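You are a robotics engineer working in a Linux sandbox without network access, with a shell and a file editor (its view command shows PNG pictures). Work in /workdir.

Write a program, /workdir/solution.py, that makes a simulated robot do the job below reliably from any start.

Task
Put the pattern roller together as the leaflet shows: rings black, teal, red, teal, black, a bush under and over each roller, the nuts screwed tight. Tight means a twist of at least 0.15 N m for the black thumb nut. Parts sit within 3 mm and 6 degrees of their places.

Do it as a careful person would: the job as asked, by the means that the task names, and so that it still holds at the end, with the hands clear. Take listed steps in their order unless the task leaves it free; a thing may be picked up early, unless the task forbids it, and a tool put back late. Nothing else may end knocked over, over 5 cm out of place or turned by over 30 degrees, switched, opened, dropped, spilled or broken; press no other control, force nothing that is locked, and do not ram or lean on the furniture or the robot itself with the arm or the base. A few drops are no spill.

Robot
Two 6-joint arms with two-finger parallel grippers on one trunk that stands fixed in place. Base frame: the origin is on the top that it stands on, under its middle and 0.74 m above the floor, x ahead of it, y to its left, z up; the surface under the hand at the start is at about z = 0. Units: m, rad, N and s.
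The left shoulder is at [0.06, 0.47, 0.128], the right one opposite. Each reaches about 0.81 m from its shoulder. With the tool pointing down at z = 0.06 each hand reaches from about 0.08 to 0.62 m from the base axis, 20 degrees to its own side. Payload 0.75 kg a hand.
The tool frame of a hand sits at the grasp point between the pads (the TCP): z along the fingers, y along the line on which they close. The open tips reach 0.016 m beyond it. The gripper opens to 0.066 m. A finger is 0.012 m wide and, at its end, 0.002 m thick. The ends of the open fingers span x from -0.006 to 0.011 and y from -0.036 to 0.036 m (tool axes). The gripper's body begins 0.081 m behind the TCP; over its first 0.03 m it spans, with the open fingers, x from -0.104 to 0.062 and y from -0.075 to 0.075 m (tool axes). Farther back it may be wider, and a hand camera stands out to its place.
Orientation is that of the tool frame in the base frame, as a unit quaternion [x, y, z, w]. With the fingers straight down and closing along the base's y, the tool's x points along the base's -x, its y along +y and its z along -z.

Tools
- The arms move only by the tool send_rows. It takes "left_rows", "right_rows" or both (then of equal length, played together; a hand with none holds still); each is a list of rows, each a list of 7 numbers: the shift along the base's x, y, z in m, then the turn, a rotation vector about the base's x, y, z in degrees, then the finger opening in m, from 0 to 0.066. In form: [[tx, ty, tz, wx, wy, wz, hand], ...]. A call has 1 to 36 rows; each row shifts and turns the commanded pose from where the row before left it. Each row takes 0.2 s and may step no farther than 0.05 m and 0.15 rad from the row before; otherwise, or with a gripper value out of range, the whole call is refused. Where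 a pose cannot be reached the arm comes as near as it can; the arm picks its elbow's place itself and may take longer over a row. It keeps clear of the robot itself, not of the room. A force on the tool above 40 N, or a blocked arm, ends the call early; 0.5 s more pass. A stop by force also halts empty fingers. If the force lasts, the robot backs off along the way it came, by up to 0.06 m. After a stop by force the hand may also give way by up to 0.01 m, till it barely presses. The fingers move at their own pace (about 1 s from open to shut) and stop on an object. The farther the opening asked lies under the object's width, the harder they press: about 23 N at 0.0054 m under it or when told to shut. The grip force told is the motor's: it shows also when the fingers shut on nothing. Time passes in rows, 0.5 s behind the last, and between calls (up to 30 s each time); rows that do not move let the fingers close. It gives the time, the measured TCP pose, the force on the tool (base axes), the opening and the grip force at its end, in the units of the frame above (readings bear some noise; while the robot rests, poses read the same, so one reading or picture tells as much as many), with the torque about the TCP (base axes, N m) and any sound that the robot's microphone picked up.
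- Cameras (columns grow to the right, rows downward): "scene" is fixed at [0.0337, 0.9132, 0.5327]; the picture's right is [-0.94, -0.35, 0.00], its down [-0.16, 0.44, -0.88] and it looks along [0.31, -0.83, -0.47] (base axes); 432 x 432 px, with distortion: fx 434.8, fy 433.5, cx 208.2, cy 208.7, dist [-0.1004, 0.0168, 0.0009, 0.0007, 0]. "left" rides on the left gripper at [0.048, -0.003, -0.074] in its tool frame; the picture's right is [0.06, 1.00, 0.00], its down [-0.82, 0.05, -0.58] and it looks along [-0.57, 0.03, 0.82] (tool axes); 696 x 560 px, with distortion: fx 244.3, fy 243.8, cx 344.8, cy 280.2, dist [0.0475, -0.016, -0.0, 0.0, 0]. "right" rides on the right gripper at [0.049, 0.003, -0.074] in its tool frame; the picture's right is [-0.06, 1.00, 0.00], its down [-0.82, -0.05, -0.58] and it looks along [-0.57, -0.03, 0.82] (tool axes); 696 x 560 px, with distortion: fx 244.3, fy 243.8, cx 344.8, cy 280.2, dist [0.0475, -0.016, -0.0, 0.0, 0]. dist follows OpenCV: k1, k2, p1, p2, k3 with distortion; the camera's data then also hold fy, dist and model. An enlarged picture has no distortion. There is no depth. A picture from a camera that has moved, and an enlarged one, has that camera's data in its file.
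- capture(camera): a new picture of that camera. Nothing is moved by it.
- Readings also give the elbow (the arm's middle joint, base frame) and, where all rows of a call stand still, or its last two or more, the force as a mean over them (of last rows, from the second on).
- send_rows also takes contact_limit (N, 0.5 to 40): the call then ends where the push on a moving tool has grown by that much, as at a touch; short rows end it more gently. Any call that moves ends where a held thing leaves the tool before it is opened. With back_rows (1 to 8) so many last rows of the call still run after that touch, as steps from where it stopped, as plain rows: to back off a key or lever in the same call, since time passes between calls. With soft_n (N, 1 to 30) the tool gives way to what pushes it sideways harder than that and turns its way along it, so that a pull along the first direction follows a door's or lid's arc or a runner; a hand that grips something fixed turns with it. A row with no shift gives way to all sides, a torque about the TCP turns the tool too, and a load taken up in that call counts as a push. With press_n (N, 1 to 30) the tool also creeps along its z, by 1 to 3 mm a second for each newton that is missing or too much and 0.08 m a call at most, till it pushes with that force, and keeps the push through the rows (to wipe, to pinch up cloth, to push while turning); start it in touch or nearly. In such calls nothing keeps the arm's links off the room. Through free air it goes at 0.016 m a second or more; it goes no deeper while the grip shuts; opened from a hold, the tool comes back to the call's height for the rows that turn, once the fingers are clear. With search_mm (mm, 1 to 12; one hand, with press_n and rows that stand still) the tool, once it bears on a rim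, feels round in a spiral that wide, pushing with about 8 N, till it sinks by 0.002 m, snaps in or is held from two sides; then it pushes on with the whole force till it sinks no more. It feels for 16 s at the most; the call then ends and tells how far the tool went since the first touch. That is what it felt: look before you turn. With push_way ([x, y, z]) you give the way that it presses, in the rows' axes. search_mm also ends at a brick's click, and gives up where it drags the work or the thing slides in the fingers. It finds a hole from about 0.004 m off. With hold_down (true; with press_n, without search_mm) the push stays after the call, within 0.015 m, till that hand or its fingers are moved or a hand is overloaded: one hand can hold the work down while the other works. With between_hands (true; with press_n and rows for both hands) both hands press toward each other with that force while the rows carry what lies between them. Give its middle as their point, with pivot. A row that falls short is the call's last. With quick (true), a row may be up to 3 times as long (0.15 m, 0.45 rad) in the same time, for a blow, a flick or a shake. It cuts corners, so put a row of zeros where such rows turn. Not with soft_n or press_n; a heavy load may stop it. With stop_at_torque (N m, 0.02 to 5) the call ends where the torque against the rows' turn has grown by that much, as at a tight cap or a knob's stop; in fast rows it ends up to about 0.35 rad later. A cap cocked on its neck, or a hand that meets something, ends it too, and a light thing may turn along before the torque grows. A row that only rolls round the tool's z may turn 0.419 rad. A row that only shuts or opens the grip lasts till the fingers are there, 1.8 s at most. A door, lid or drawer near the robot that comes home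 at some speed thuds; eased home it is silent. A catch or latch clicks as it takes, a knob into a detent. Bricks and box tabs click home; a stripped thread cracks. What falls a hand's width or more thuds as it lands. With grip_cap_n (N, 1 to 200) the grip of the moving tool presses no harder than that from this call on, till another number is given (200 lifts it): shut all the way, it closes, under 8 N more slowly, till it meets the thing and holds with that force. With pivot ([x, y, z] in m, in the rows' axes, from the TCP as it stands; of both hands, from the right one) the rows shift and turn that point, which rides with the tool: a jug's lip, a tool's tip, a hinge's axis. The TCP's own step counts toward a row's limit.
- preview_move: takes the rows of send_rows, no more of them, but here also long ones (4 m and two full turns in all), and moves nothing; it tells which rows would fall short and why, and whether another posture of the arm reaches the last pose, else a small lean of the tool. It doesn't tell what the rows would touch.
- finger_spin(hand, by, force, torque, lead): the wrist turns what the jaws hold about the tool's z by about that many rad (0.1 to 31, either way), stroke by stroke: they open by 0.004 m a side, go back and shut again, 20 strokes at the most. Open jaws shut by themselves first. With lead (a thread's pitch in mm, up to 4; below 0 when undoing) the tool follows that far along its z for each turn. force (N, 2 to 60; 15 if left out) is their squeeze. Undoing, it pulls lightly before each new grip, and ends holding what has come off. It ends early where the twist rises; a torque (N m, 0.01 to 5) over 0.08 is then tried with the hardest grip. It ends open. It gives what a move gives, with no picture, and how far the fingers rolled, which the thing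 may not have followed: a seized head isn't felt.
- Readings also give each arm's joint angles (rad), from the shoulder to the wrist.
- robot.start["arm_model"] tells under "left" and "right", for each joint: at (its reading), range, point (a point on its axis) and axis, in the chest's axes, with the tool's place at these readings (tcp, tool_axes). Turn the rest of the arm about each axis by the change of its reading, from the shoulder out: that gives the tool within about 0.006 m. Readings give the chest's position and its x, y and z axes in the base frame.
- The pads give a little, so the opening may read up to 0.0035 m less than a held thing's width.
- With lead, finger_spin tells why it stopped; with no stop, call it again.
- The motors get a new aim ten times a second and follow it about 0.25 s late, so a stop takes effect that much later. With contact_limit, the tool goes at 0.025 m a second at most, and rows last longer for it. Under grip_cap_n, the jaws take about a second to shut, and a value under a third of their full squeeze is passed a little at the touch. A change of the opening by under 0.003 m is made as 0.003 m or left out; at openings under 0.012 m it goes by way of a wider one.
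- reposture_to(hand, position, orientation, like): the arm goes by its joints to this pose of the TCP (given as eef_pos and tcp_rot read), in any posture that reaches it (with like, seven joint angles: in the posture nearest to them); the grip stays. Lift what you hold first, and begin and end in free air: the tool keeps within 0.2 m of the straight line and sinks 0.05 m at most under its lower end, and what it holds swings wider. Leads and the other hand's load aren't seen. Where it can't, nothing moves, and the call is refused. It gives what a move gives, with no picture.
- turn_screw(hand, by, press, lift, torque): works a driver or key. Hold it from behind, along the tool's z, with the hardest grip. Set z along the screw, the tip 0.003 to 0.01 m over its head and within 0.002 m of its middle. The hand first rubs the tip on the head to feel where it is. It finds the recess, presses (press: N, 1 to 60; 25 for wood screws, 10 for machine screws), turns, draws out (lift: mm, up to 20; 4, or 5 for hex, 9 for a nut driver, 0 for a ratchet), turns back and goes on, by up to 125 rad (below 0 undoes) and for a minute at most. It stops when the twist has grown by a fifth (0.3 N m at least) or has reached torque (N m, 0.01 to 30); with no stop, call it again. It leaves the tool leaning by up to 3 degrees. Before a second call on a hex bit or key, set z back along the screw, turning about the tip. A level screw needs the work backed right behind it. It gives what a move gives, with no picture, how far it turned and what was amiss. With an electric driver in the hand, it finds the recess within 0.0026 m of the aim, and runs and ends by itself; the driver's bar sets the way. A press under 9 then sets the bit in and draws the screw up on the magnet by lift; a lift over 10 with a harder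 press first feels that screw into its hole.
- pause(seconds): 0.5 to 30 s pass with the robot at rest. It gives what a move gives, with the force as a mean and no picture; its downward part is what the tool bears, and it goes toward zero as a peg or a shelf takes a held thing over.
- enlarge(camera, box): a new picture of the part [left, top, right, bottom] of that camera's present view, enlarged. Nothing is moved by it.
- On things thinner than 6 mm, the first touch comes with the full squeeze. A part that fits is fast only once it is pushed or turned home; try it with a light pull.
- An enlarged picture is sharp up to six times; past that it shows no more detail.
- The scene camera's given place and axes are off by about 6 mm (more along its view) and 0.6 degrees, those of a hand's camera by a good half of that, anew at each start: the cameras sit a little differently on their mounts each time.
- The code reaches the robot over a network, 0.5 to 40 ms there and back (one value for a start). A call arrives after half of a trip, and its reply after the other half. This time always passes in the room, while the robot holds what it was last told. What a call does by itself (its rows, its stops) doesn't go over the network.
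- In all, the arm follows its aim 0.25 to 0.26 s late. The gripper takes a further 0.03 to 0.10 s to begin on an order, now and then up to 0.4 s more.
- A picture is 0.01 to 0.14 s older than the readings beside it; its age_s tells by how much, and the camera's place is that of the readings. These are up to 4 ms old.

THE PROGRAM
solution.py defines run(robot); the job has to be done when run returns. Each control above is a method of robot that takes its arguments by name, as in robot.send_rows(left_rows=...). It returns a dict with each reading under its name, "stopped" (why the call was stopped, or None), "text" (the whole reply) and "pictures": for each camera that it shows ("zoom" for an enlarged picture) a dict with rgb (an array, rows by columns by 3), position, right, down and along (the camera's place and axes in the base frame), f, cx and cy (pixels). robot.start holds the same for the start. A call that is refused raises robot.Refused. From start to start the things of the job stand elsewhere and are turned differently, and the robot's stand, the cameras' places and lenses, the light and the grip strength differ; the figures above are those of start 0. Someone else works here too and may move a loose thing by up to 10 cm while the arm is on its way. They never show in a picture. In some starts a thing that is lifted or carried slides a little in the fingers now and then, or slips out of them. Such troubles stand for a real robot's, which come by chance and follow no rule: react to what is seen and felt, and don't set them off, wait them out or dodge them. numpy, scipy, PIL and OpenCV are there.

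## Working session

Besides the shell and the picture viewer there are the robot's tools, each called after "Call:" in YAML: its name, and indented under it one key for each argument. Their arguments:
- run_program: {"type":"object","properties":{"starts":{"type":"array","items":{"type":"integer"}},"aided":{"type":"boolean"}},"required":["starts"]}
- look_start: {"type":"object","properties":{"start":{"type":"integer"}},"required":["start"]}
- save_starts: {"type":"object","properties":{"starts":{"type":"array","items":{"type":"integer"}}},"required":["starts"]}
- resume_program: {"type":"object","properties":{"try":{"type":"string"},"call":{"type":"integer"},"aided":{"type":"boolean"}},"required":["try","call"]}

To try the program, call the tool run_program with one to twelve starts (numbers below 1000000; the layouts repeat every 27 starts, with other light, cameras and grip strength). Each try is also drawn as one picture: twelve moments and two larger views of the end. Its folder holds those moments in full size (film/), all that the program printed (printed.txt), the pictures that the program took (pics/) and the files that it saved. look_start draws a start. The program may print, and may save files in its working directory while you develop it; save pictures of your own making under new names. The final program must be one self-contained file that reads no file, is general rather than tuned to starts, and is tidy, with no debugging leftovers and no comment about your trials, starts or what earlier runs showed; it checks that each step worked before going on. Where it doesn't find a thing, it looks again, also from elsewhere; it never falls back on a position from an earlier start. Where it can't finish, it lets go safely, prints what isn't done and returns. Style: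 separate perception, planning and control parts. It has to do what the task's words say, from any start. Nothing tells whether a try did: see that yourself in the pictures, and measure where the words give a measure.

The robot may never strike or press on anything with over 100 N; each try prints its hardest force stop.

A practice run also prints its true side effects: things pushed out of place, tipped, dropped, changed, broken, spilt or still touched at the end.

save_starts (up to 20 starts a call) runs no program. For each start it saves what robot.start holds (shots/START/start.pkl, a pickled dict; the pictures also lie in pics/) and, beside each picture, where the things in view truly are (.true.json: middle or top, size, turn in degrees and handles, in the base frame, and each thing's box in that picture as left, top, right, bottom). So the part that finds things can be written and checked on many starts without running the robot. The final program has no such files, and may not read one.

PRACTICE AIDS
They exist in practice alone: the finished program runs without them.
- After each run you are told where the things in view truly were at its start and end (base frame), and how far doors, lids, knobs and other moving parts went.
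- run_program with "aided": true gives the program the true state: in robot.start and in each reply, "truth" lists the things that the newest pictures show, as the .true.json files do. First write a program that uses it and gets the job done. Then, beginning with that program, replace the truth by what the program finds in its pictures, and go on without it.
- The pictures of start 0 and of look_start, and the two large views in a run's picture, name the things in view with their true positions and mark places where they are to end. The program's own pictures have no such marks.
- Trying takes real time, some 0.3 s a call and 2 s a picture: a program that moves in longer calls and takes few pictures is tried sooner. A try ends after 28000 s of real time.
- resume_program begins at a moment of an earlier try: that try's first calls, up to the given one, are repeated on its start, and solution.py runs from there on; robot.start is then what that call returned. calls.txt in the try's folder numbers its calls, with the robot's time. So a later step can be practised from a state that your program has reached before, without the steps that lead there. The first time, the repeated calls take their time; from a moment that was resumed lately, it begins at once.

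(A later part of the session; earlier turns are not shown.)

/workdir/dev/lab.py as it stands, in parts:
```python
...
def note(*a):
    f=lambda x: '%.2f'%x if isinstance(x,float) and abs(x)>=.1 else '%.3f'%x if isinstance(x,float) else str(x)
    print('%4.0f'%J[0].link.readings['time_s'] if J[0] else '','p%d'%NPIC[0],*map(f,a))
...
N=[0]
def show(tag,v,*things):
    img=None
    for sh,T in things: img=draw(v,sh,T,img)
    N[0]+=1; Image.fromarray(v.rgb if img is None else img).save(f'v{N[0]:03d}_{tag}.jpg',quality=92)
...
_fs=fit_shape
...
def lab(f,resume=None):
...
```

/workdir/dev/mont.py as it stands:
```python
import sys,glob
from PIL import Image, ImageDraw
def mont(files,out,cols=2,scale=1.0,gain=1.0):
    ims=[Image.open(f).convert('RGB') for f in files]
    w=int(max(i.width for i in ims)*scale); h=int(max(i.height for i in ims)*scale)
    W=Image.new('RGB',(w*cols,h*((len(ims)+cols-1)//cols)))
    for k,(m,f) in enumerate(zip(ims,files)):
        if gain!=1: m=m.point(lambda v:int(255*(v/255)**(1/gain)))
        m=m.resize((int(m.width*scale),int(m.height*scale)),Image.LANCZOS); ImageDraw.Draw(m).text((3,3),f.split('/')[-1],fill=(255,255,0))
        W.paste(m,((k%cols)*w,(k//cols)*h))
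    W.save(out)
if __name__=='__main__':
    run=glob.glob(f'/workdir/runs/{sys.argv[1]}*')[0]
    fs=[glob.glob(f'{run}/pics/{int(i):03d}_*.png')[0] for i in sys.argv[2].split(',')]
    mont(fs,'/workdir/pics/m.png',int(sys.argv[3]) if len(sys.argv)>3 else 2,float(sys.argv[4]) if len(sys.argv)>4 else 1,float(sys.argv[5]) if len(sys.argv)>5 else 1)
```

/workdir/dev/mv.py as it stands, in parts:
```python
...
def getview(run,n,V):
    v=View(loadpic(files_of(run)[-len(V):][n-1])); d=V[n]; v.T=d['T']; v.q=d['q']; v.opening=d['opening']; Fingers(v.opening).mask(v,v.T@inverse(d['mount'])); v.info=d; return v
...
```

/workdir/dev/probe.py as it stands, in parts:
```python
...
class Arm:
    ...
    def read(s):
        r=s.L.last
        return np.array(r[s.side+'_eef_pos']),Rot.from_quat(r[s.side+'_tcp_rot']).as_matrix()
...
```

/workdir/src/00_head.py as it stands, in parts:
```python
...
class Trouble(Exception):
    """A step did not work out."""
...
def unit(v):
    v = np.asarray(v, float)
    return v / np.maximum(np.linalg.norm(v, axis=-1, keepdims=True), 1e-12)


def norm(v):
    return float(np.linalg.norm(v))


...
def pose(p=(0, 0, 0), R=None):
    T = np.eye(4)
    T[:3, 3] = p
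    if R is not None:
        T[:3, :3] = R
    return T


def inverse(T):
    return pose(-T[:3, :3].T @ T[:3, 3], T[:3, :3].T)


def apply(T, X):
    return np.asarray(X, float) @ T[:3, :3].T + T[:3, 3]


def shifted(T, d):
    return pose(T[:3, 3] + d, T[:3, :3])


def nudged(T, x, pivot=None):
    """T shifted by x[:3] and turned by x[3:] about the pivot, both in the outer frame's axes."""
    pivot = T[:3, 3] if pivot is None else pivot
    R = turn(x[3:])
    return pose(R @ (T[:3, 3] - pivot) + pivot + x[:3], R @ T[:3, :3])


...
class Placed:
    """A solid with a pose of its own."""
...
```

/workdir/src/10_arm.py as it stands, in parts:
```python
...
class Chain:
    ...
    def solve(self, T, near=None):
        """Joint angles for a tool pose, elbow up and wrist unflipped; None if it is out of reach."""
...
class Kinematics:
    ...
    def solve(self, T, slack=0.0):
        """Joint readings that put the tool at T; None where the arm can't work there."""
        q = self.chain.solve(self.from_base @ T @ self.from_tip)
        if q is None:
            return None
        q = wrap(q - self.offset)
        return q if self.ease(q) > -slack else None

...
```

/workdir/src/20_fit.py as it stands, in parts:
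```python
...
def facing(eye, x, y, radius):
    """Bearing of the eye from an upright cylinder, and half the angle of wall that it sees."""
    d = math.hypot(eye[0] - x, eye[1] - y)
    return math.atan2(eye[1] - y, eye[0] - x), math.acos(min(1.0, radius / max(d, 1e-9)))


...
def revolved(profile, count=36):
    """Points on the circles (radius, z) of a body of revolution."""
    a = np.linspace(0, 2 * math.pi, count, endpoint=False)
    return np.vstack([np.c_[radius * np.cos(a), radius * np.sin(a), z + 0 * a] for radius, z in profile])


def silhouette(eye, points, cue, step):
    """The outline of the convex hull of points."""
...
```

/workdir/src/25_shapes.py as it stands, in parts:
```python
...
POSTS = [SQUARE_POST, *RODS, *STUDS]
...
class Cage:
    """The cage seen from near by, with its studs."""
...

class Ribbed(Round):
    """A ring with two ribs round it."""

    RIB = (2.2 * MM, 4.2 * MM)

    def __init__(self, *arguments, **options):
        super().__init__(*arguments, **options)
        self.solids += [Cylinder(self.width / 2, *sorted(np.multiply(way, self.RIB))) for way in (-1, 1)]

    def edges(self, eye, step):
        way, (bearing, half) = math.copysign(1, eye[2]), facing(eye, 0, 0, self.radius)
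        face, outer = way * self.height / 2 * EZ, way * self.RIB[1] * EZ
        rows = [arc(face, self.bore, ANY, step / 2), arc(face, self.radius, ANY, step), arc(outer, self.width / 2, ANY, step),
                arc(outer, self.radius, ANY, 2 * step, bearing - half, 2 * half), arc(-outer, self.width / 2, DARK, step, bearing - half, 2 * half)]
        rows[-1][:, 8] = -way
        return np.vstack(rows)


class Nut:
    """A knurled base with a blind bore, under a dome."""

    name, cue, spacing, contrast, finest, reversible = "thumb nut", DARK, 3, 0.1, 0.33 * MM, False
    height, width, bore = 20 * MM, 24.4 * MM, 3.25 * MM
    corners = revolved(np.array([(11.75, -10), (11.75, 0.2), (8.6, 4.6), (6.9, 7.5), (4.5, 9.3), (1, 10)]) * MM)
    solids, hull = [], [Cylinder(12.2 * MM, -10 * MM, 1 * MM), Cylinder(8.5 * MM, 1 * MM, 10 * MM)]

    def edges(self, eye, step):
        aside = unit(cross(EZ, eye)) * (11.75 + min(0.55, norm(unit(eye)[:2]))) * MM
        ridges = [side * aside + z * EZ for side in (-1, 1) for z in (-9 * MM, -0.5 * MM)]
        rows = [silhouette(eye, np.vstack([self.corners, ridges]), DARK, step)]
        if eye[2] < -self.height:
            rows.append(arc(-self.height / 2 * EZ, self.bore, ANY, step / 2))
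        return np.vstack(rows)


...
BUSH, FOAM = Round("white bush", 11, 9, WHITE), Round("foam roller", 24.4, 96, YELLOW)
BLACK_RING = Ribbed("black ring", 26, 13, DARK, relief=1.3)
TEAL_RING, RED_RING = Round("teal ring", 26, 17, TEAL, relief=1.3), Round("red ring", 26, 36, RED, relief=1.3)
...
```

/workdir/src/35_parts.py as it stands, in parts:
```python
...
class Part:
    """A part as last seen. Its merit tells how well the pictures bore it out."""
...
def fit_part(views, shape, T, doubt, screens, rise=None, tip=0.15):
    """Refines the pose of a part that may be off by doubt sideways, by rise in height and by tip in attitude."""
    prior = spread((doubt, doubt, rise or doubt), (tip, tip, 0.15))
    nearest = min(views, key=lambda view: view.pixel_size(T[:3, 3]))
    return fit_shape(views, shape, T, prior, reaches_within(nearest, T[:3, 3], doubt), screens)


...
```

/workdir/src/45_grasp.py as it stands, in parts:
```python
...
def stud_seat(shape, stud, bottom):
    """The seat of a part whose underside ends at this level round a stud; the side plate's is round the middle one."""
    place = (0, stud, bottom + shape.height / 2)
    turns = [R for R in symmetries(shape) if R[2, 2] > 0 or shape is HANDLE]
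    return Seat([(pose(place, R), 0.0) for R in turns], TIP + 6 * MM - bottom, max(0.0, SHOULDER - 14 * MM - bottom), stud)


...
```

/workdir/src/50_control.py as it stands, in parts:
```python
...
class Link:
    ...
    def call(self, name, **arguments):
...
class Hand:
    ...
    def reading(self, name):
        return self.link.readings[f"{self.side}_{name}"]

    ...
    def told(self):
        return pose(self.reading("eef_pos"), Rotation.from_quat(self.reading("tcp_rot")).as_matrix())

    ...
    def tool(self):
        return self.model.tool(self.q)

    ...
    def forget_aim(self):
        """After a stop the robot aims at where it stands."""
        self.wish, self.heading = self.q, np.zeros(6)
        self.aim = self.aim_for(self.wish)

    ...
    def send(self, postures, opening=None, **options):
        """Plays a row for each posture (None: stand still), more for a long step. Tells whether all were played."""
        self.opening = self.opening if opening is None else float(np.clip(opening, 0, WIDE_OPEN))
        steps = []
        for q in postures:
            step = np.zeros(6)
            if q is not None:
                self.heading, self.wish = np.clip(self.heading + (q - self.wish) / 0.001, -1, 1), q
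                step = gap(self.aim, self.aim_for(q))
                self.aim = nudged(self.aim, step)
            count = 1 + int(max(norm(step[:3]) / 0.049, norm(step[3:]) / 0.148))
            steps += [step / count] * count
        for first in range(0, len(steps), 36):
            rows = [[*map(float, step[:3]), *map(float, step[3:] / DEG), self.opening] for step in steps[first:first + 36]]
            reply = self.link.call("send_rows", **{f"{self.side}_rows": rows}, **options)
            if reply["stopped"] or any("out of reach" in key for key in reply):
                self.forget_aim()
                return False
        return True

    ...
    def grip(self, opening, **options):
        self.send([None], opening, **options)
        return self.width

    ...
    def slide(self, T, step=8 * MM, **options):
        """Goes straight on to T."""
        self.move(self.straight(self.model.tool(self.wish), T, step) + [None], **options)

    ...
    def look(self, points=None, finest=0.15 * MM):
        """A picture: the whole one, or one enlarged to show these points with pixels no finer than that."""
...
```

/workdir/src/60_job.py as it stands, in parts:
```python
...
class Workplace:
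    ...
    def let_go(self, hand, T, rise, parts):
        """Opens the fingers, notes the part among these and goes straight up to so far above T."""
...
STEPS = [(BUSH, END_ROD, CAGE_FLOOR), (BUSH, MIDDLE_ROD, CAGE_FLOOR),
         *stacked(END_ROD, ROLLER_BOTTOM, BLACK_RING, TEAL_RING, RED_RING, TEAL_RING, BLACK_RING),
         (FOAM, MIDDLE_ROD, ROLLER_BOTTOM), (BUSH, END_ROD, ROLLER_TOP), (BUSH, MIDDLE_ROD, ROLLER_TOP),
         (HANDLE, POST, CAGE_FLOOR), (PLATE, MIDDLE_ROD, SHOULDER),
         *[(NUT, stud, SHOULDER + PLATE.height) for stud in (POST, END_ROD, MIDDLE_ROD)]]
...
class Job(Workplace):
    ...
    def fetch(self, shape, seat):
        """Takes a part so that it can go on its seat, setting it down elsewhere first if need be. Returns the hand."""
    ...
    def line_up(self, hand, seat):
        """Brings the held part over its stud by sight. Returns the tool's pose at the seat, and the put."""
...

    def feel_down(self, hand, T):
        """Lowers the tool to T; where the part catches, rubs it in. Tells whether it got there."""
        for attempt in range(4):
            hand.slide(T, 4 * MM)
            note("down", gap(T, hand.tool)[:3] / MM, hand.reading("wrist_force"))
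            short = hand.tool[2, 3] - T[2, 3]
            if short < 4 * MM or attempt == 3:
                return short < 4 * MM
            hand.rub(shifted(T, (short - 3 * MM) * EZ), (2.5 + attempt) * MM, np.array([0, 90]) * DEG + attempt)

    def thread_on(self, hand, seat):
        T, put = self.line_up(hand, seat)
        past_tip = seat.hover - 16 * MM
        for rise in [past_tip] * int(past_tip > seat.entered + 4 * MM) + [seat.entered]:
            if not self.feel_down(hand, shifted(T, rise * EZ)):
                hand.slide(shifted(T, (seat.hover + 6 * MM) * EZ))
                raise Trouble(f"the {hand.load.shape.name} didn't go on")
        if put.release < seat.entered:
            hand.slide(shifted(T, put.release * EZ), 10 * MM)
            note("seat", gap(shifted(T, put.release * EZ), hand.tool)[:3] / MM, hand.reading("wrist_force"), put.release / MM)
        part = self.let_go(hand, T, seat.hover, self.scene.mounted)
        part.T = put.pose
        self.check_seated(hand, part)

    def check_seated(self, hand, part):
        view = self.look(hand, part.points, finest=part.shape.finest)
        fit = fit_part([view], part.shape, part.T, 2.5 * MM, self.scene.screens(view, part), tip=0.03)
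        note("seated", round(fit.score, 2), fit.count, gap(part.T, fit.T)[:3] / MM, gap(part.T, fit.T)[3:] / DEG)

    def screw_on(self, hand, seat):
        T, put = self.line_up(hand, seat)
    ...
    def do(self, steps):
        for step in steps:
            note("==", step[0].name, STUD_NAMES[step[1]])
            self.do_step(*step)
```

View /workdir/pics/m.png

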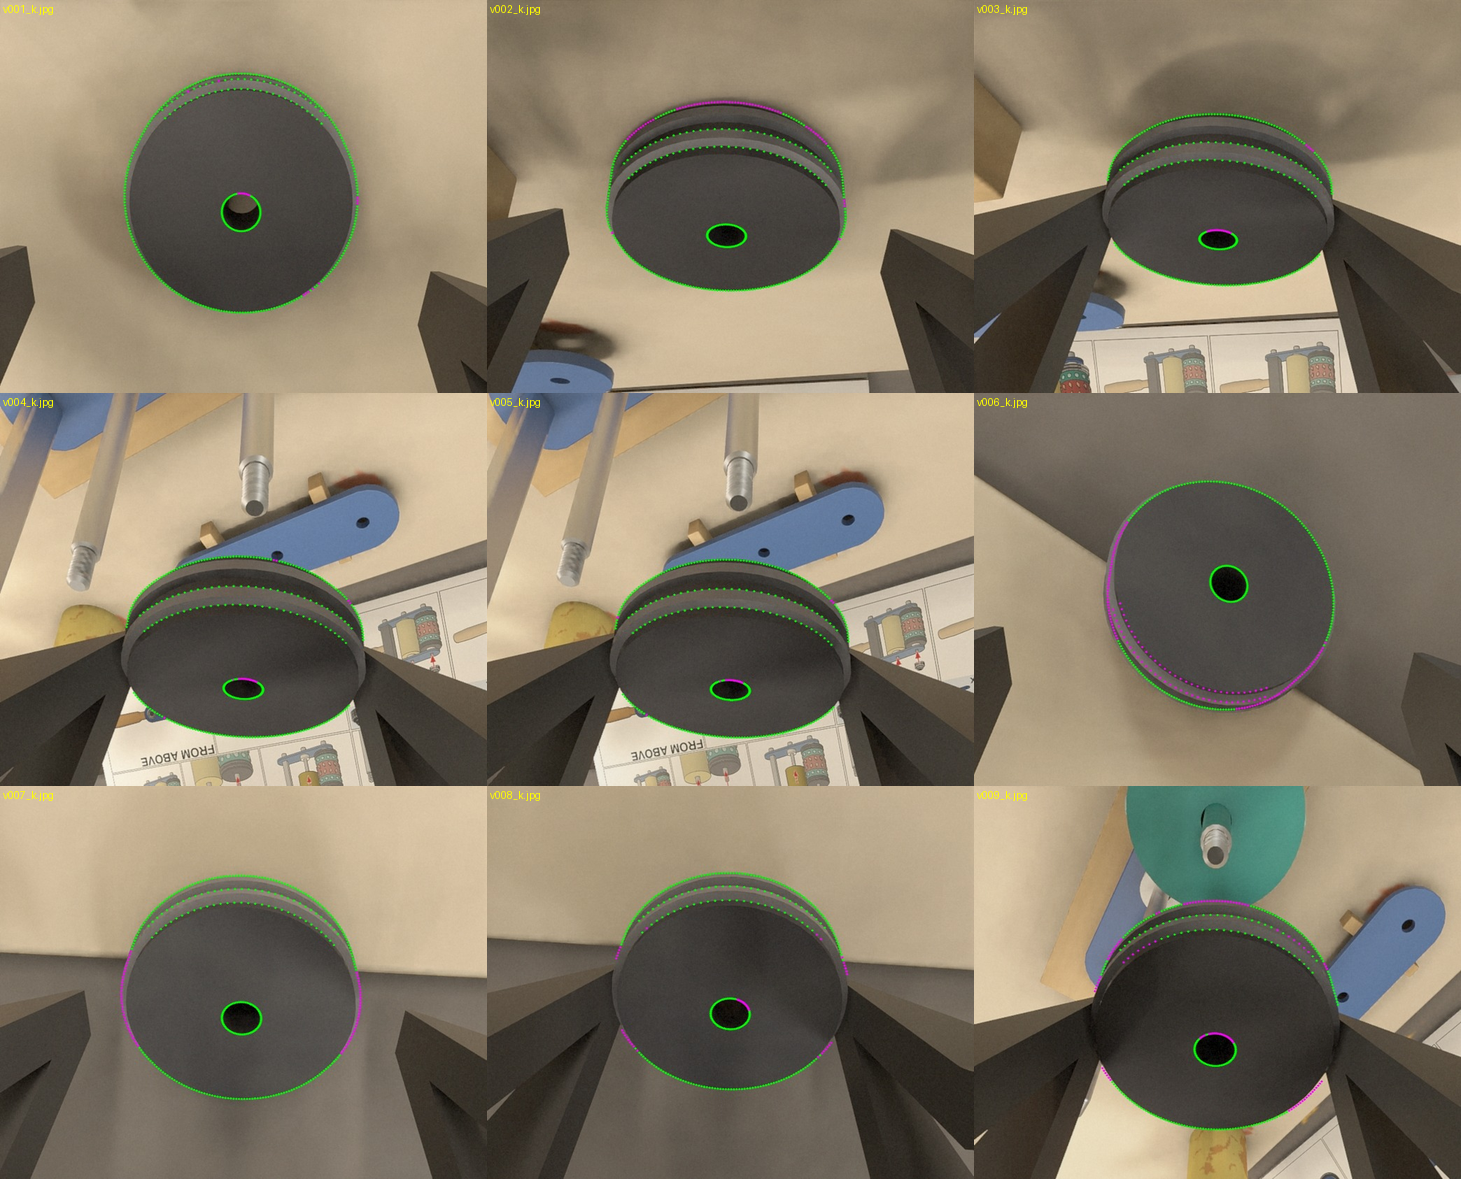

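```bash
cd /workdir && python - <<'E'
import re
s=open('src/25_shapes.py').read()
a=s.index('class Ribbed'); b=s.index('class Nut')
s=s[:a]+'''class Ribbed(Round):
    """A ring with two ribs round it."""

    RIB = (1.7 * MM, 4.65 * MM)

    def __init__(self, *arguments, **options):
        super().__init__(*arguments, **options)
        profile = [(self.radius, self.height / 2), (self.width / 2, self.RIB[1])]
        self.outline = revolved([(radius, way * z) for radius, z in profile for way in (-1, 1)], 72)

    def edges(self, eye, step):
        way, (bearing, half) = math.copysign(1, eye[2]), facing(eye, 0, 0, self.radius)
        rows = [silhouette(eye, self.outline, self.cue, step)]
        if abs(eye[2]) > self.height:
            rows += [arc(way * self.height / 2 * EZ, self.bore, ANY, step / 2)]
            rows += [arc(way * z * EZ, radius, cue, 2 * step, bearing - 0.7 * half, 1.4 * half)
                     for z, radius, cue in ((self.RIB[1], self.radius, DARK), (self.RIB[0], self.width / 2, LIGHT)) if half > 0.05]
        return np.vstack(rows)


'''+s[b:]
s=s.replace('Ribbed("black ring", 26, 13, DARK, relief=1.3)','Ribbed("black ring", 25.7, 13, DARK, relief=1.35)')
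open('src/25_shapes.py','w').write(s)
E
grep -n "seated\|==" runs/015_start2/out.txt
cat > /tmp/a.py <<'E'
import sys; sys.path.insert(0,'/workdir/dev')
from mv import *
from lab import _fs
np.set_printoptions(precision=2)
run='/workdir/runs/015_start2'; V,F=pickle.load(open(run+'/views.pkl','rb'))
ns=[int(l.split()[1][1:]) for l in open(run+'/out.txt') if ' seated' in l]
os.chdir('/tmp/o'); N[0]=0
mounted=[]
for n,(sh,stud,bot) in zip(ns,STEPS):
    v=getview(run,n,V); T=pose((0,stud,bot+sh.height/2)); p=Part(sh,T); mounted.append(p)
    c=_fs([v],Cage(),pose(),np.linalg.inv(2*V[n]['doubt']),[13,7,4,3],[s for p in mounted for s in p.solids],pivot=v.eye)
    f=fit_part([v],sh,c.T@T,.004,[Placed(s,c.T) for s in POSTS],tip=.02)
    d=(inverse(c.T)@f.T)[:3,3]-T[:3,3]; ray=unit(f.T[:3,3]-v.eye); h=unit(ray*(1,1,0))
    print(n,sh.name,'cage %.2f %d part %.2f'%(c.score,c.count,f.score),'off',d*1e3,'along horiz %.2f'%(d@h*1e3),'ray',ray,'dist %.0f'%(norm(f.T[:3,3]-v.eye)*1e3))
    show('k',v,(sh,f.T),(Cage(),c.T))
mont([f'/tmp/o/v{i:03d}_k.jpg' for i in range(3,11)],'/workdir/pics/m.png',4,.55,1)
E
python /tmp/a.py
```

```text
9:  88 p19 == white bush end rod
24: 153 p26 seated 0.83 109 [-0.7  0.3  1.7] [-0.3  0.1  0. ]
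25: 153 p26 == white bush middle rod
40: 213 p33 seated 0.65 112 [ 0.1 -0.1  1.7] [ 0.  -0.9  0. ]
41: 213 p33 == black ring end rod
75: 302 p44 seated 0.73 298 [0.4 0.3 0.6] [-1.  -1.7 -0. ]
76: 302 p44 == teal ring end rod
92: 347 p51 seated 0.65 299 [-0.1  0.3  0.2] [-0.1  0.5 -0. ]
93: 347 p51 == red ring end rod
110: 390 p58 seated 0.74 267 [-0.5 -0.5 -0.1] [ 0.1 -0.2  0. ]
111: 390 p58 == teal ring end rod
126: 421 p65 seated 0.72 296 [-0.9 -0.4 -0.4] [-0.3 -0.3  0. ]
127: 421 p65 == black ring end rod
143: 461 p72 seated 0.69 314 [0.  0.2 0. ] [-1.1 -0.5 -0.1]
144: 461 p72 == foam roller middle rod
160: 508 p79 seated 0.69 455 [-1.2 -1.3  2.4] [0.1 0.  0. ]
161: 508 p79 == white bush end rod
177: 550 p86 seated 0.75 226 [1.  0.2 1.7] [ 0.2 -0.3  0. ]
178: 550 p86 == white bush middle rod
198: 625 p99 seated 0.86 226 [ 0.5 -0.4  1.8] [-0.1 -0.3  0. ]
199: 625 p99 == handle square post
26 white bush cage 0.79 169 part 0.84 off [-1.6   0.03  2.06] along horiz -1.55 ray [ 0.45 -0.12 -0.88] dist 202
33 white bush cage 0.84 216 part 0.65 off [-0.1  -0.34  1.97] along horiz -0.10 ray [ 0.47  0.   -0.88] dist 205
44 black ring cage 0.78 103 part 0.43 off [ 1.28 -0.5  -1.69] along horiz 1.36 ray [ 0.37 -0.21 -0.9 ] dist 214
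51 teal ring cage 0.71 67 part 0.65 off [-0.12  0.02  0.12] along horiz -0.05 ray [ 0.1  -0.36 -0.93] dist 205
58 red ring cage 0.63 123 part 0.74 off [-0.1 -0.5 -0.5] along horiz 0.50 ray [-0.09 -0.2  -0.98] dist 200
65 teal ring cage 0.66 102 part 0.71 off [-0.47  0.24 -0.67] along horiz -0.10 ray [-0.08 -0.29 -0.95] dist 159
72 black ring cage 0.60 120 part 0.63 off [-1.01  1.16  1.87] along horiz -1.53 ray [ 0.24 -0.36 -0.9 ] dist 141
79 foam roller cage 0.58 75 part 0.69 off [-0.52 -0.51  1.93] along horiz -0.70 ray [ 0.18  0.31 -0.93] dist 226
86 white bush cage 0.62 53 part 0.75 off [0.04 0.28 0.76] along horiz -0.02 ray [ 0.34 -0.08 -0.94] dist 130
99 white bush cage 0.66 82 part 0.86 off [0.22 0.14 1.23] along horiz 0.01 ray [ 0.19 -0.29 -0.94] dist 136
```

```bash
cd /workdir && python - <<'E'
s=open('src/60_job.py').read()
a=s.index('    def feel_down'); b=s.index('    def check_seated')
s=s[:a]+'''    def feel_down(self, hand, T):
        """Lowers the tool to T; where the part catches, rubs it in. Tells whether it got there."""
        for attempt in range(7):
            if attempt:
                hand.rub(shifted(T, (short - 4.5 * MM) * EZ), (2.2 + 0.3 * attempt) * MM, np.array([0, 90]) * DEG + 0.6 * attempt)
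            hand.slide(T, 4 * MM)
            note("down", gap(T, hand.tool)[:3] / MM, hand.reading("wrist_force"))
            short = hand.tool[2, 3] - T[2, 3]
            if short < 4.5 * MM:
                return True
        return False

    def thread_on(self, hand, seat):
        T, put = self.line_up(hand, seat)
        past_tip = seat.hover - 16 * MM
        for rise in [past_tip] * int(past_tip > seat.entered + 4 * MM) + [seat.entered]:
            if not self.feel_down(hand, shifted(T, rise * EZ)):
                hand.slide(shifted(T, (seat.hover + 6 * MM) * EZ))
                raise Trouble(f"the {hand.load.shape.name} didn't go on")
        if put.release < seat.entered:
            hand.slide(shifted(T, put.release * EZ), 10 * MM)
            short = hand.tool[2, 3] - T[2, 3] - put.release
            if short > 3 * MM:
                hand.slide(shifted(T, (put.release - min(short, 8 * MM)) * EZ))
            note("seat", short / MM, gap(shifted(T, put.release * EZ), hand.tool)[:3] / MM, hand.reading("wrist_force"), put.release / MM)
        part = self.let_go(hand, T, seat.hover, self.scene.mounted)
        part.T = put.pose
        self.check_seated(hand, part)

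'''+s[b:]
open('src/60_job.py','w').write(s)
E
cat > solution.py <<'E'
import sys; sys.path.insert(0,'/workdir/dev')
from lab import *
def main(job):
    job.do(STEPS[10:])
run=lab(main,('015_start2',10))
E
```

```text
(no output)
```

Call:
resume_program:
  try: "015_start2"
  call: 357

```text
start 2: the program ran to its end; ended at 812 s after 106 calls; force stops 0; side effects: roller nut2 is still touched; picture: runs/017_start2/film.png
truly, at the start (base frame, m): white bush middle [0.448, -0.064, 0.019], turned -67.0 degrees; white bush middle [0.436, 0.283, 0.019], turned 14.0 degrees; white bush middle [0.488, 0.43, 0.019], turned -170.0 degrees; white bush middle [0.438, 0.326, 0.019], turned -4.0 degrees; foam feed roller middle [0.469, -0.128, 0.062], turned -15.0 degrees; black stripe ring middle [0.283, 0.448, 0.018], turned -113.0 degrees; teal dot ring middle [0.227, 0.186, 0.023], turned 163.0 degrees; red leaf ring middle [0.341, 0.338, 0.032], turned -113.0 degrees; teal dot ring middle [0.176, 0.328, 0.019], turned -152.0 degrees; black stripe ring middle [0.38, 0.177, 0.021], turned 161.0 degrees; roller handle middle [0.265, -0.277, 0.07], turned -90.0 degrees; blue side plate middle [0.455, 0.04, 0.029], turned -90.0 degrees; black thumb nut middle [0.452, -0.396, 0.024], turned 47.0 degrees; black thumb nut middle [0.318, -0.176, 0.024], turned 2.0 degrees; black thumb nut middle [0.209, -0.29, 0.024], turned -119.0 degrees; roller cage middle [0.33, 0.04, 0.094], turned -90.0 degrees
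truly, at the end (base frame, m): white bush middle [0.331, 0.04, 0.045], turned 8.0 degrees; white bush middle [0.329, 0.093, 0.045], turned -45.0 degrees; white bush middle [0.331, 0.04, 0.151], turned 136.0 degrees; white bush middle [0.329, 0.092, 0.15], turned -13.0 degrees; foam feed roller middle [0.331, 0.04, 0.098], turned 46.0 degrees; black stripe ring middle [0.33, 0.092, 0.139], turned 103.0 degrees; teal dot ring middle [0.329, 0.092, 0.124], turned 148.0 degrees; red leaf ring middle [0.33, 0.092, 0.098], turned -174.0 degrees; teal dot ring middle [0.33, 0.093, 0.071], turned 18.0 degrees; black stripe ring middle [0.33, 0.093, 0.056], turned 149.0 degrees; roller handle middle [0.331, -0.074, 0.098], turned -90.0 degrees; blue side plate middle [0.33, 0.04, 0.159], turned -90.0 degrees; black thumb nut middle [0.33, -0.013, 0.177], turned 165.0 degrees; black thumb nut middle [0.403, -0.144, 0.024], turned 4.0 degrees; black thumb nut middle [0.209, -0.29, 0.044], turned -120.0 degrees; cork block middle [0.35, -0.49, 0.014], turned 0.0 degrees
```

```bash
cd /workdir && cat runs/017_start2/out.txt
```

```text
 625 p0 == handle square post
 625 p0 step 10 call 357 cpu 1
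 634 p2 examine handle [(0.84, 2)] [ -64.8 -256.5   71.9]
 634 p2 plan right 0.12 [-0.5  0.  -0.9] 0.036 0.037
 640 p3 before 0.82 453 [-0.2 -0.1  0.4] [-0.8 -0.5  0.3]
 650 p3 at part [ 0.6 -0.1 -0.2]
 650 p3 grip 23.30 33.10
 653 p4 held 0.73 383 [-0.5  0.2  0.5] [-0.  -0.2 -0. ]
 657 p6 held 0.77 366 [-0.  -0.  -0.2] [ 0.1 -0.   0. ]
 657 p6 cage 0.63 73 [ 0.3 -0.9  0.4] [-0.1  0.1 -0. ]
 668 p6 settled 1.57 [-0.3 -0.2  0.4]
 669 p6 down [-0.8 -1.3  1.1] [8.3, 19.6, 7.7]
 671 p6 down [-0.4 -0.7  1.9] [6.9, 18.5, 6.0]
 675 p6 seat 8.40 [-1.2 -0.1  0.3] [1.4, 6.0, 9.2] 0.000
 680 p6 left [ 0.2 -0.8  5.3]
 680 p7 seated 0.62 341 [-0.3 -0.6  0.8] [ 0.8 -0.2  0.3]
 680 p7 == side plate middle rod
 680 p7 step 11 call 390 cpu 1
 688 p9 examine side plate [(0.91, 0)] [125.4  -0.8  28.8]
 688 p9 plan right 0.15 [-0.4  0.  -0.9] 0.053 0.022
 695 p10 before 0.84 310 [-0.5  1.   0.6] [-0.2 -0.1 -0. ]
 703 p10 at part [ 0.   0.7 -0.1]
 704 p10 grip 38.90 33.10
 706 p11 held 0.79 301 [ 0.3  0.1 -0. ] [-0.  -0.   0.2]
 708 p13 held 0.75 300 [-0.   0.  -0.1] [-0.7 -0.2  0.4]
 708 p13 cage 0.64 66 [-0.9 -0.3  0.9] [-0.   0.1 -0.1]
 714 p13 settled 0.24 [0.3 0.  0. ]
 716 p13 down [-0.7  0.9  3.5] [8.0, 11.8, 3.1]
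 718 p13 left [-0.4 -0.   7. ]
 718 p14 seated 0.76 266 [-0.8  1.1  0.5] [ 0.1 -0.1  0.1]
 718 p14 == thumb nut square post
 718 p14 step 12 call 416 cpu 2
 724 p16 examine thumb nut [(0.72, 4), (0.69, 3), (0.43, 77), (0.42, 131), (0.41, 79)] [ 122.3 -435.7   28.1]
 728 p18 examine thumb nut [(0.73, 6), (0.71, 2), (0.48, 134), (0.45, 73), (0.32, 74)] [ 122.7 -436.9   25.9]
 728 p18 plan right 0.020 [ 0.  0. -1.] 0.037 0.022
 732 p19 before 0.74 76 [ 0.5 -0.4  1.1] [ 0.1 -0.2 -2.6]
 735 p19 at part [ 0.2 -1.2  0. ]
 736 p19 grip 22.60 33.50
 737 p20 held 0.90 40 [-1.4 -0.1  2.4] [-0.1  1.2  0.1]
 743 p22 held 0.60 60 [ 0.7  0.1 -1.1] [ 0.1  0.2 -0.1]
 743 p22 cage 0.63 32 [-0.2  0.5  1. ] [-0.  -0.1 -0. ]
 754 p22 settled 0.68 [ 0.2  0.1 -0.1]
 755 p22 on stud [-0.  -1.8  7.6] [8.1, 14.0, 9.8]
 785 p22 spun [ 1.  -4.2 10.4] time_s: 785.1
left_eef_pos: [0.2466, 0.4391, 0.2847]
left_tcp_rot: [-0.004, 1.0, 0.001, 0.009]
left_wrist_force: [-0.2, -0.3, 0.5]
left_torque: [0.03, -0.01, -0.01]
left_width: 0.0312
left_finger_force: 0.0
left_joint angles: [0.169, -0.55, 0.0, 1.887, -0.005, 1.789, 0.175]
left_elbow: [-0.0441, 0.4881, 0.4148]
right_eef_pos: [0.3269, -0.0151, 0.1922]
right_tcp_rot: [0.85, 0.525, -0.001, -0.041]
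right_wrist_force: [8.7, 13.2, 11.2]
right_torque: [-0.28, 0.02, 0.03]
right_width: 0.0228
right_finger_force: 13.1
right_joint angles: [1.012, 0.632, 0.0, 0.749, 0.075, 1.723, 3.058]
right_elbow: [0.179, -0.2791, 0.3351]
chest position: [-0.0001, -0.0, 0.128]
chest axes: [[1.0, 0.0, 0.0001], [0.0, 1.0, 0.0], [-0.0001, 0.0, 1.0]]
fingers rolled: 4.259
strokes: 5
stopped: the arm has no room for the strokes
thumb nut, square post: the right hand can't reach there
thumb nut, square post: the thumb nut isn't where it was
thumb nut, square post: the thumb nut isn't where it was
 797 p26 examine thumb nut [(0.8, 1), (0.79, 2), (0.45, 109), (0.44, 108), (0.43, 81)] [-120.5 -330.3   28.2]
 803 p28 examine thumb nut [(0.8, 5), (0.79, 4), (0.45, 110), (0.44, 76), (0.4, 108)] [-120.8 -330.3   25.2]
 803 p28 plan right 0.27 [ 0.  0. -1.] 0.037 0.022
 807 p29 before 0.80 75 [0.2 0.6 1.2] [ 0.3 -0.   1.7]
 810 p29 at part [-1.1 -0.1  1.5]
 811 p29 grip 22.60 33.30
 812 p30 held 0.87 39 [-0.9 -0.2  2. ] [-0.3 -0.   0.1]
thumb nut, square post: the thumb nut is held so that it can't go on
thumb nut, square post: the thumb nut is held so that it can't go on
thumb nut, square post: the thumb nut is held so that it can't go on
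Traceback (most recent call last):
  File "/workdir/dev/lab.py", line 68, in run
    try: f(job)
         ~^^^^^
  File "solution.py", line 4, in main
    job.do(STEPS[10:])
    ~~~~~~^^^^^^^^^^^^
  File "/workdir/src/60_job.py", line 388, in do
    self.do_step(*step)
    ~~~~~~~~~~~~^^^^^^^
  File "/workdir/dev/lab.py", line 54, in _do_step
    return _ds(s,*step)
  File "/workdir/src/60_job.py", line 383, in do_step
    raise Trouble(f"the {shape.name} isn't on the {STUD_NAMES[stud]}")
lab.Trouble: the thumb nut isn't on the square post
 812 p30 end cpu 4
```

View /workdir/runs/017_start2/film.png

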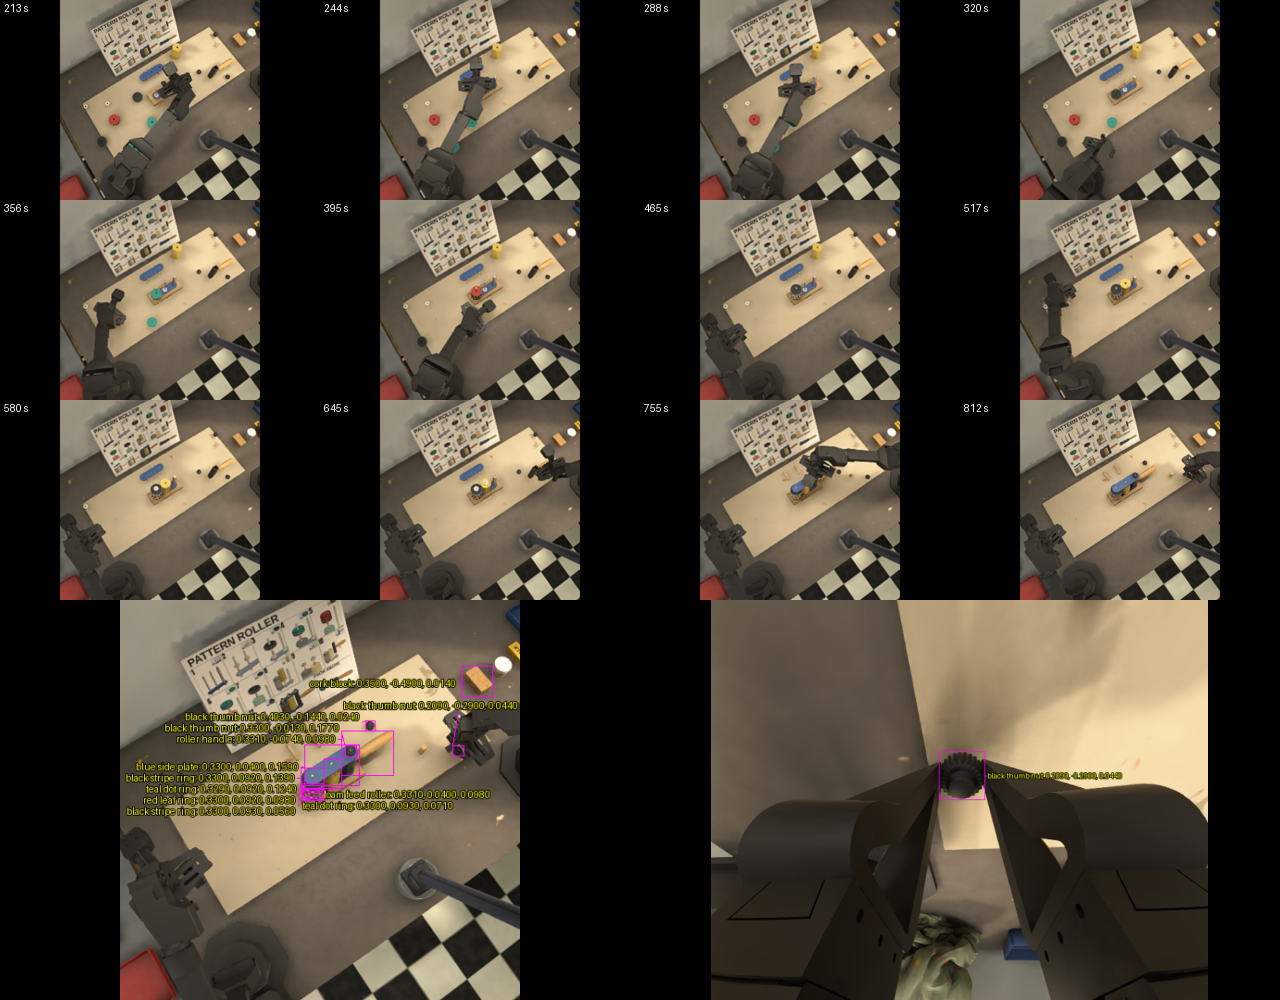

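```bash
cd /workdir && python - <<'E'
import sys; sys.path.insert(0,'dev')
from lab import *
st=pickle.load(open('runs/017_start2/state12.pkl','rb'))
np.set_printoptions(precision=2)
for s in ('left','right'):
    m=st['hands'][s]['model']; print(m.chain.limits.T, m.errors[:6]/DEG, m.errors[6:9]*1e3,m.errors[9:12]/DEG,m.errors[12:15]*1e3,m.errors[15:]/DEG)
E
cat > solution.py <<'E'
import sys; sys.path.insert(0,'/workdir/dev')
from lab import *
def roll(h,by,opening=None,down=0,**o):
    n=1+int(abs(by)/0.41); z=h.aim[:3,2]; rows=[[*map(float,z*down/n),*map(float,z*by/n/DEG),h.opening]]*n
    r=h.link.call('send_rows',**{h.side+'_rows':rows},**o)
    if r['stopped']: h.forget_aim()
    else:
        h.aim=nudged(h.aim,np.r_[z*down,z*by]); h.wish=h.wish+np.array([0,0,0,0,0,by])
    return r['stopped']
def main(job):
    shape,stud,bottom=STEPS[12]; seat=stud_seat(shape,stud,bottom); h=job.fetch(shape,seat)
    def q6(P):
        q=h.model.solve(P@inverse(h.load.T)); return 9 if q is None else abs(q[5]+2.75)
    s2=seat._replace(poses=[(P,10*q6(P)) for P,c in seat.poses])
    T,put=job.line_up(h,s2); P=T@h.load.T
    def rep(tag): 
        W=h.tool; note(tag,'q6 %.2f'%h.q[5],'pad',(apply(W,(0,0,.011))-P[:3,3])/MM,'F',h.reading('wrist_force'),'tz %.3f'%(np.array(h.reading('torque'))@h.told[:3,2]),'w %.1f %.0f'%(h.width/MM,h.reading('finger_force')))
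    rep('over'); h.slide(shifted(T,2*MM*EZ),3*MM); rep('on')
    for k in range(11):
        st=roll(h,2.8-h.q[5],down=.0008,stop_at_torque=0.12 if k else .25); rep('turned %s'%st)
        if st: break
        h.grip(.033); rep('open')
        if k==0: h.slide(shifted(h.model.tool(h.wish),5*MM*EZ))
        roll(h,-2.8-h.q[5]); rep('back')
        v=job.look(h,apply(P,NUT.corners),finest=NUT.finest); f=fit_part([v],NUT,shifted(P,.004*EZ),.003,[],tip=.03); note('nut',f.score,(f.T[:3,3]-P[:3,3])/MM)
        h.grip(0,grip_cap_n=10); rep('shut')
    h.grip(.033); roll(h,-h.q[5]); h.grip(0,grip_cap_n=200); rep('hard')
    for k in range(8):
        roll(h,0.04); rep('step')
        if abs(np.array(h.reading('torque'))@h.told[:3,2])>.3: break
    h.grip(.033); h.slide(shifted(h.tool,.03*EZ)); job.look(h)
run=lab(main,('017_start2',12))
E
```

```text
[[-3.05 -1.82  0.03 -3.05 -1.83 -3.05]
 [ 3.05  1.22  3.11  3.05  2.2   3.05]] [-0.07  0.03  0.24 -1.91 -2.37 -6.67] [33.5  56.07  0.06] [-0.17 -0.16 -6.51] [ 0.77  0.18 -1.57] [ 0.03 -0.05 -0.04]
[[-3.05 -1.82  0.03 -3.05 -1.83 -3.05]
 [ 3.05  1.22  3.11  3.05  2.2   3.05]] [ 0.01  0.05  0.39 -1.99  0.49  0.7 ] [-3.19 10.97  0.89] [-0.13 -0.35  0.87] [0.41 0.97 0.05] [-0.01 -0.1   0.  ]
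```

Call:
resume_program:
  try: "017_start2"
  call: 416

```text
start 2: the program ran to its end; ended at 739 s after 15 calls; force stops 0; side effects: none; picture: runs/018_start2/film.png
truly, at the start (base frame, m): white bush middle [0.448, -0.064, 0.019], turned -67.0 degrees; white bush middle [0.436, 0.283, 0.019], turned 14.0 degrees; white bush middle [0.488, 0.43, 0.019], turned -170.0 degrees; white bush middle [0.438, 0.326, 0.019], turned -4.0 degrees; foam feed roller middle [0.469, -0.128, 0.062], turned -15.0 degrees; black stripe ring middle [0.283, 0.448, 0.018], turned -113.0 degrees; teal dot ring middle [0.227, 0.186, 0.023], turned 163.0 degrees; red leaf ring middle [0.341, 0.338, 0.032], turned -113.0 degrees; teal dot ring middle [0.176, 0.328, 0.019], turned -152.0 degrees; black stripe ring middle [0.38, 0.177, 0.021], turned 161.0 degrees; roller handle middle [0.265, -0.277, 0.07], turned -90.0 degrees; blue side plate middle [0.455, 0.04, 0.029], turned -90.0 degrees; black thumb nut middle [0.452, -0.396, 0.024], turned 47.0 degrees; black thumb nut middle [0.318, -0.176, 0.024], turned 2.0 degrees; black thumb nut middle [0.209, -0.29, 0.024], turned -119.0 degrees; roller cage middle [0.33, 0.04, 0.094], turned -90.0 degrees
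truly, at the end (base frame, m): white bush middle [0.329, 0.04, 0.151], turned 135.0 degrees; white bush middle [0.33, 0.093, 0.15], turned -13.0 degrees; foam feed roller middle [0.33, 0.039, 0.098], turned 45.0 degrees; black stripe ring middle [0.33, 0.092, 0.139], turned 102.0 degrees; teal dot ring middle [0.33, 0.093, 0.124], turned 147.0 degrees; red leaf ring middle [0.33, 0.092, 0.098], turned -175.0 degrees; teal dot ring middle [0.33, 0.093, 0.071], turned 17.0 degrees; black stripe ring middle [0.33, 0.093, 0.056], turned 149.0 degrees; roller handle middle [0.331, -0.074, 0.098], turned -89.0 degrees; blue side plate middle [0.33, 0.041, 0.159], turned -90.0 degrees; black thumb nut middle [0.49, -0.313, 0.024], turned 40.0 degrees; black thumb nut middle [0.318, -0.176, 0.024], turned 2.0 degrees; black thumb nut middle [0.209, -0.29, 0.024], turned -119.0 degrees; cork block middle [0.35, -0.49, 0.014], turned 0.0 degrees; putty tub middle [0.345, -0.575, 0.019], turned -90.0 degrees; chalk box middle [0.35, -0.658, 0.011], turned 0.0 degrees
```

```bash
cd /workdir && cat runs/018_start2/out.txt; cat runs/018_start2/calls.txt | tail -20
```

```text
 724 p2 examine thumb nut [(0.73, 3), (0.71, 2), (0.44, 37), (0.43, 77), (0.42, 76)] [ 122.4 -435.6   28.5]
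 728 p4 examine thumb nut [(0.73, 4), (0.71, 1), (0.57, 38), (0.49, 73), (0.45, 73)] [ 122.3 -436.7   25.8]
 728 p4 plan right 0.030 [ 0.  0. -1.] 0.037 0.022
 732 p5 before 0.74 76 [ 0.7 -0.5  1.3] [-0.1 -0.3 -1.4]
 735 p5 at part [-0.2 -1.  -0.8]
 736 p5 grip 0.000 25.30
Traceback (most recent call last):
  File "/workdir/dev/lab.py", line 68, in run
    try: f(job)
         ~^^^^^
  File "solution.py", line 11, in main
    shape,stud,bottom=STEPS[12]; seat=stud_seat(shape,stud,bottom); h=job.fetch(shape,seat)
                                                                      ~~~~~~~~~^^^^^^^^^^^^
  File "/workdir/src/60_job.py", line 275, in fetch
    self.take(plan[1], part, plan[0])
    ~~~~~~~~~^^^^^^^^^^^^^^^^^^^^^^^^
  File "/workdir/src/60_job.py", line 192, in take
    raise Trouble(f"the fingers missed the {part.shape.name}")
lab.Trouble: the fingers missed the thumb nut
 739 p5 end cpu 1
412 714.5 s send_rows
413 716.2 s send_rows
414 717.1 s send_rows
415 718.5 s send_rows
416 718.5 s enlarge
417 719.6 s send_rows
418 723.6 s send_rows
419 723.6 s capture
420 723.7 s enlarge
421 728.2 s send_rows
422 728.2 s capture
423 728.3 s enlarge
424 729.5 s send_rows
425 732.1 s send_rows
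426 732.1 s enlarge
427 733.7 s send_rows
428 735.0 s send_rows
429 736.3 s send_rows
430 737.9 s send_rows
431 739.2 s send_rows
```

```bash
cd /workdir && python - <<'E'
s=open('solution.py').read()
s=s.replace("seat=stud_seat(shape,stud,bottom); h=job.fetch(shape,seat)","""seat=stud_seat(shape,stud,bottom)
    for _ in range(4):
        try: h=job.fetch(shape,seat); break
        except Trouble as t: print(t)""")
open('solution.py','w').write(s)
E
```

```text
(no output)
```

Call:
resume_program:
  try: "017_start2"
  call: 416

```text
start 2: the program ran to its end; ended at 871 s after 93 calls; force stops 0; side effects: none; picture: runs/019_start2/film.png
truly, at the start (base frame, m): white bush middle [0.448, -0.064, 0.019], turned -67.0 degrees; white bush middle [0.436, 0.283, 0.019], turned 14.0 degrees; white bush middle [0.488, 0.43, 0.019], turned -170.0 degrees; white bush middle [0.438, 0.326, 0.019], turned -4.0 degrees; foam feed roller middle [0.469, -0.128, 0.062], turned -15.0 degrees; black stripe ring middle [0.283, 0.448, 0.018], turned -113.0 degrees; teal dot ring middle [0.227, 0.186, 0.023], turned 163.0 degrees; red leaf ring middle [0.341, 0.338, 0.032], turned -113.0 degrees; teal dot ring middle [0.176, 0.328, 0.019], turned -152.0 degrees; black stripe ring middle [0.38, 0.177, 0.021], turned 161.0 degrees; roller handle middle [0.265, -0.277, 0.07], turned -90.0 degrees; blue side plate middle [0.455, 0.04, 0.029], turned -90.0 degrees; black thumb nut middle [0.452, -0.396, 0.024], turned 47.0 degrees; black thumb nut middle [0.318, -0.176, 0.024], turned 2.0 degrees; black thumb nut middle [0.209, -0.29, 0.024], turned -119.0 degrees; roller cage middle [0.33, 0.04, 0.094], turned -90.0 degrees
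truly, at the end (base frame, m): white bush middle [0.33, 0.041, 0.151], turned 134.0 degrees; white bush middle [0.33, 0.093, 0.15], turned -16.0 degrees; foam feed roller middle [0.33, 0.041, 0.098], turned 44.0 degrees; black stripe ring middle [0.331, 0.093, 0.139], turned 101.0 degrees; teal dot ring middle [0.331, 0.093, 0.124], turned 147.0 degrees; red leaf ring middle [0.331, 0.093, 0.098], turned -176.0 degrees; teal dot ring middle [0.331, 0.094, 0.071], turned 16.0 degrees; black stripe ring middle [0.331, 0.093, 0.056], turned 148.0 degrees; roller handle middle [0.33, -0.074, 0.098], turned -90.0 degrees; blue side plate middle [0.33, 0.041, 0.159], turned -90.0 degrees; black thumb nut middle [0.49, -0.313, 0.024], turned 40.0 degrees; black thumb nut middle [0.33, -0.013, 0.172], turned -16.0 degrees; black thumb nut middle [0.209, -0.29, 0.024], turned -119.0 degrees; roller cage middle [0.33, 0.04, 0.094], turned -90.0 degrees; roller board middle [0.35, 0.02, 0.027], turned -90.0 degrees; pattern roller leaflet middle [0.639, 0.0, 0.133], turned -92.0 degrees
```

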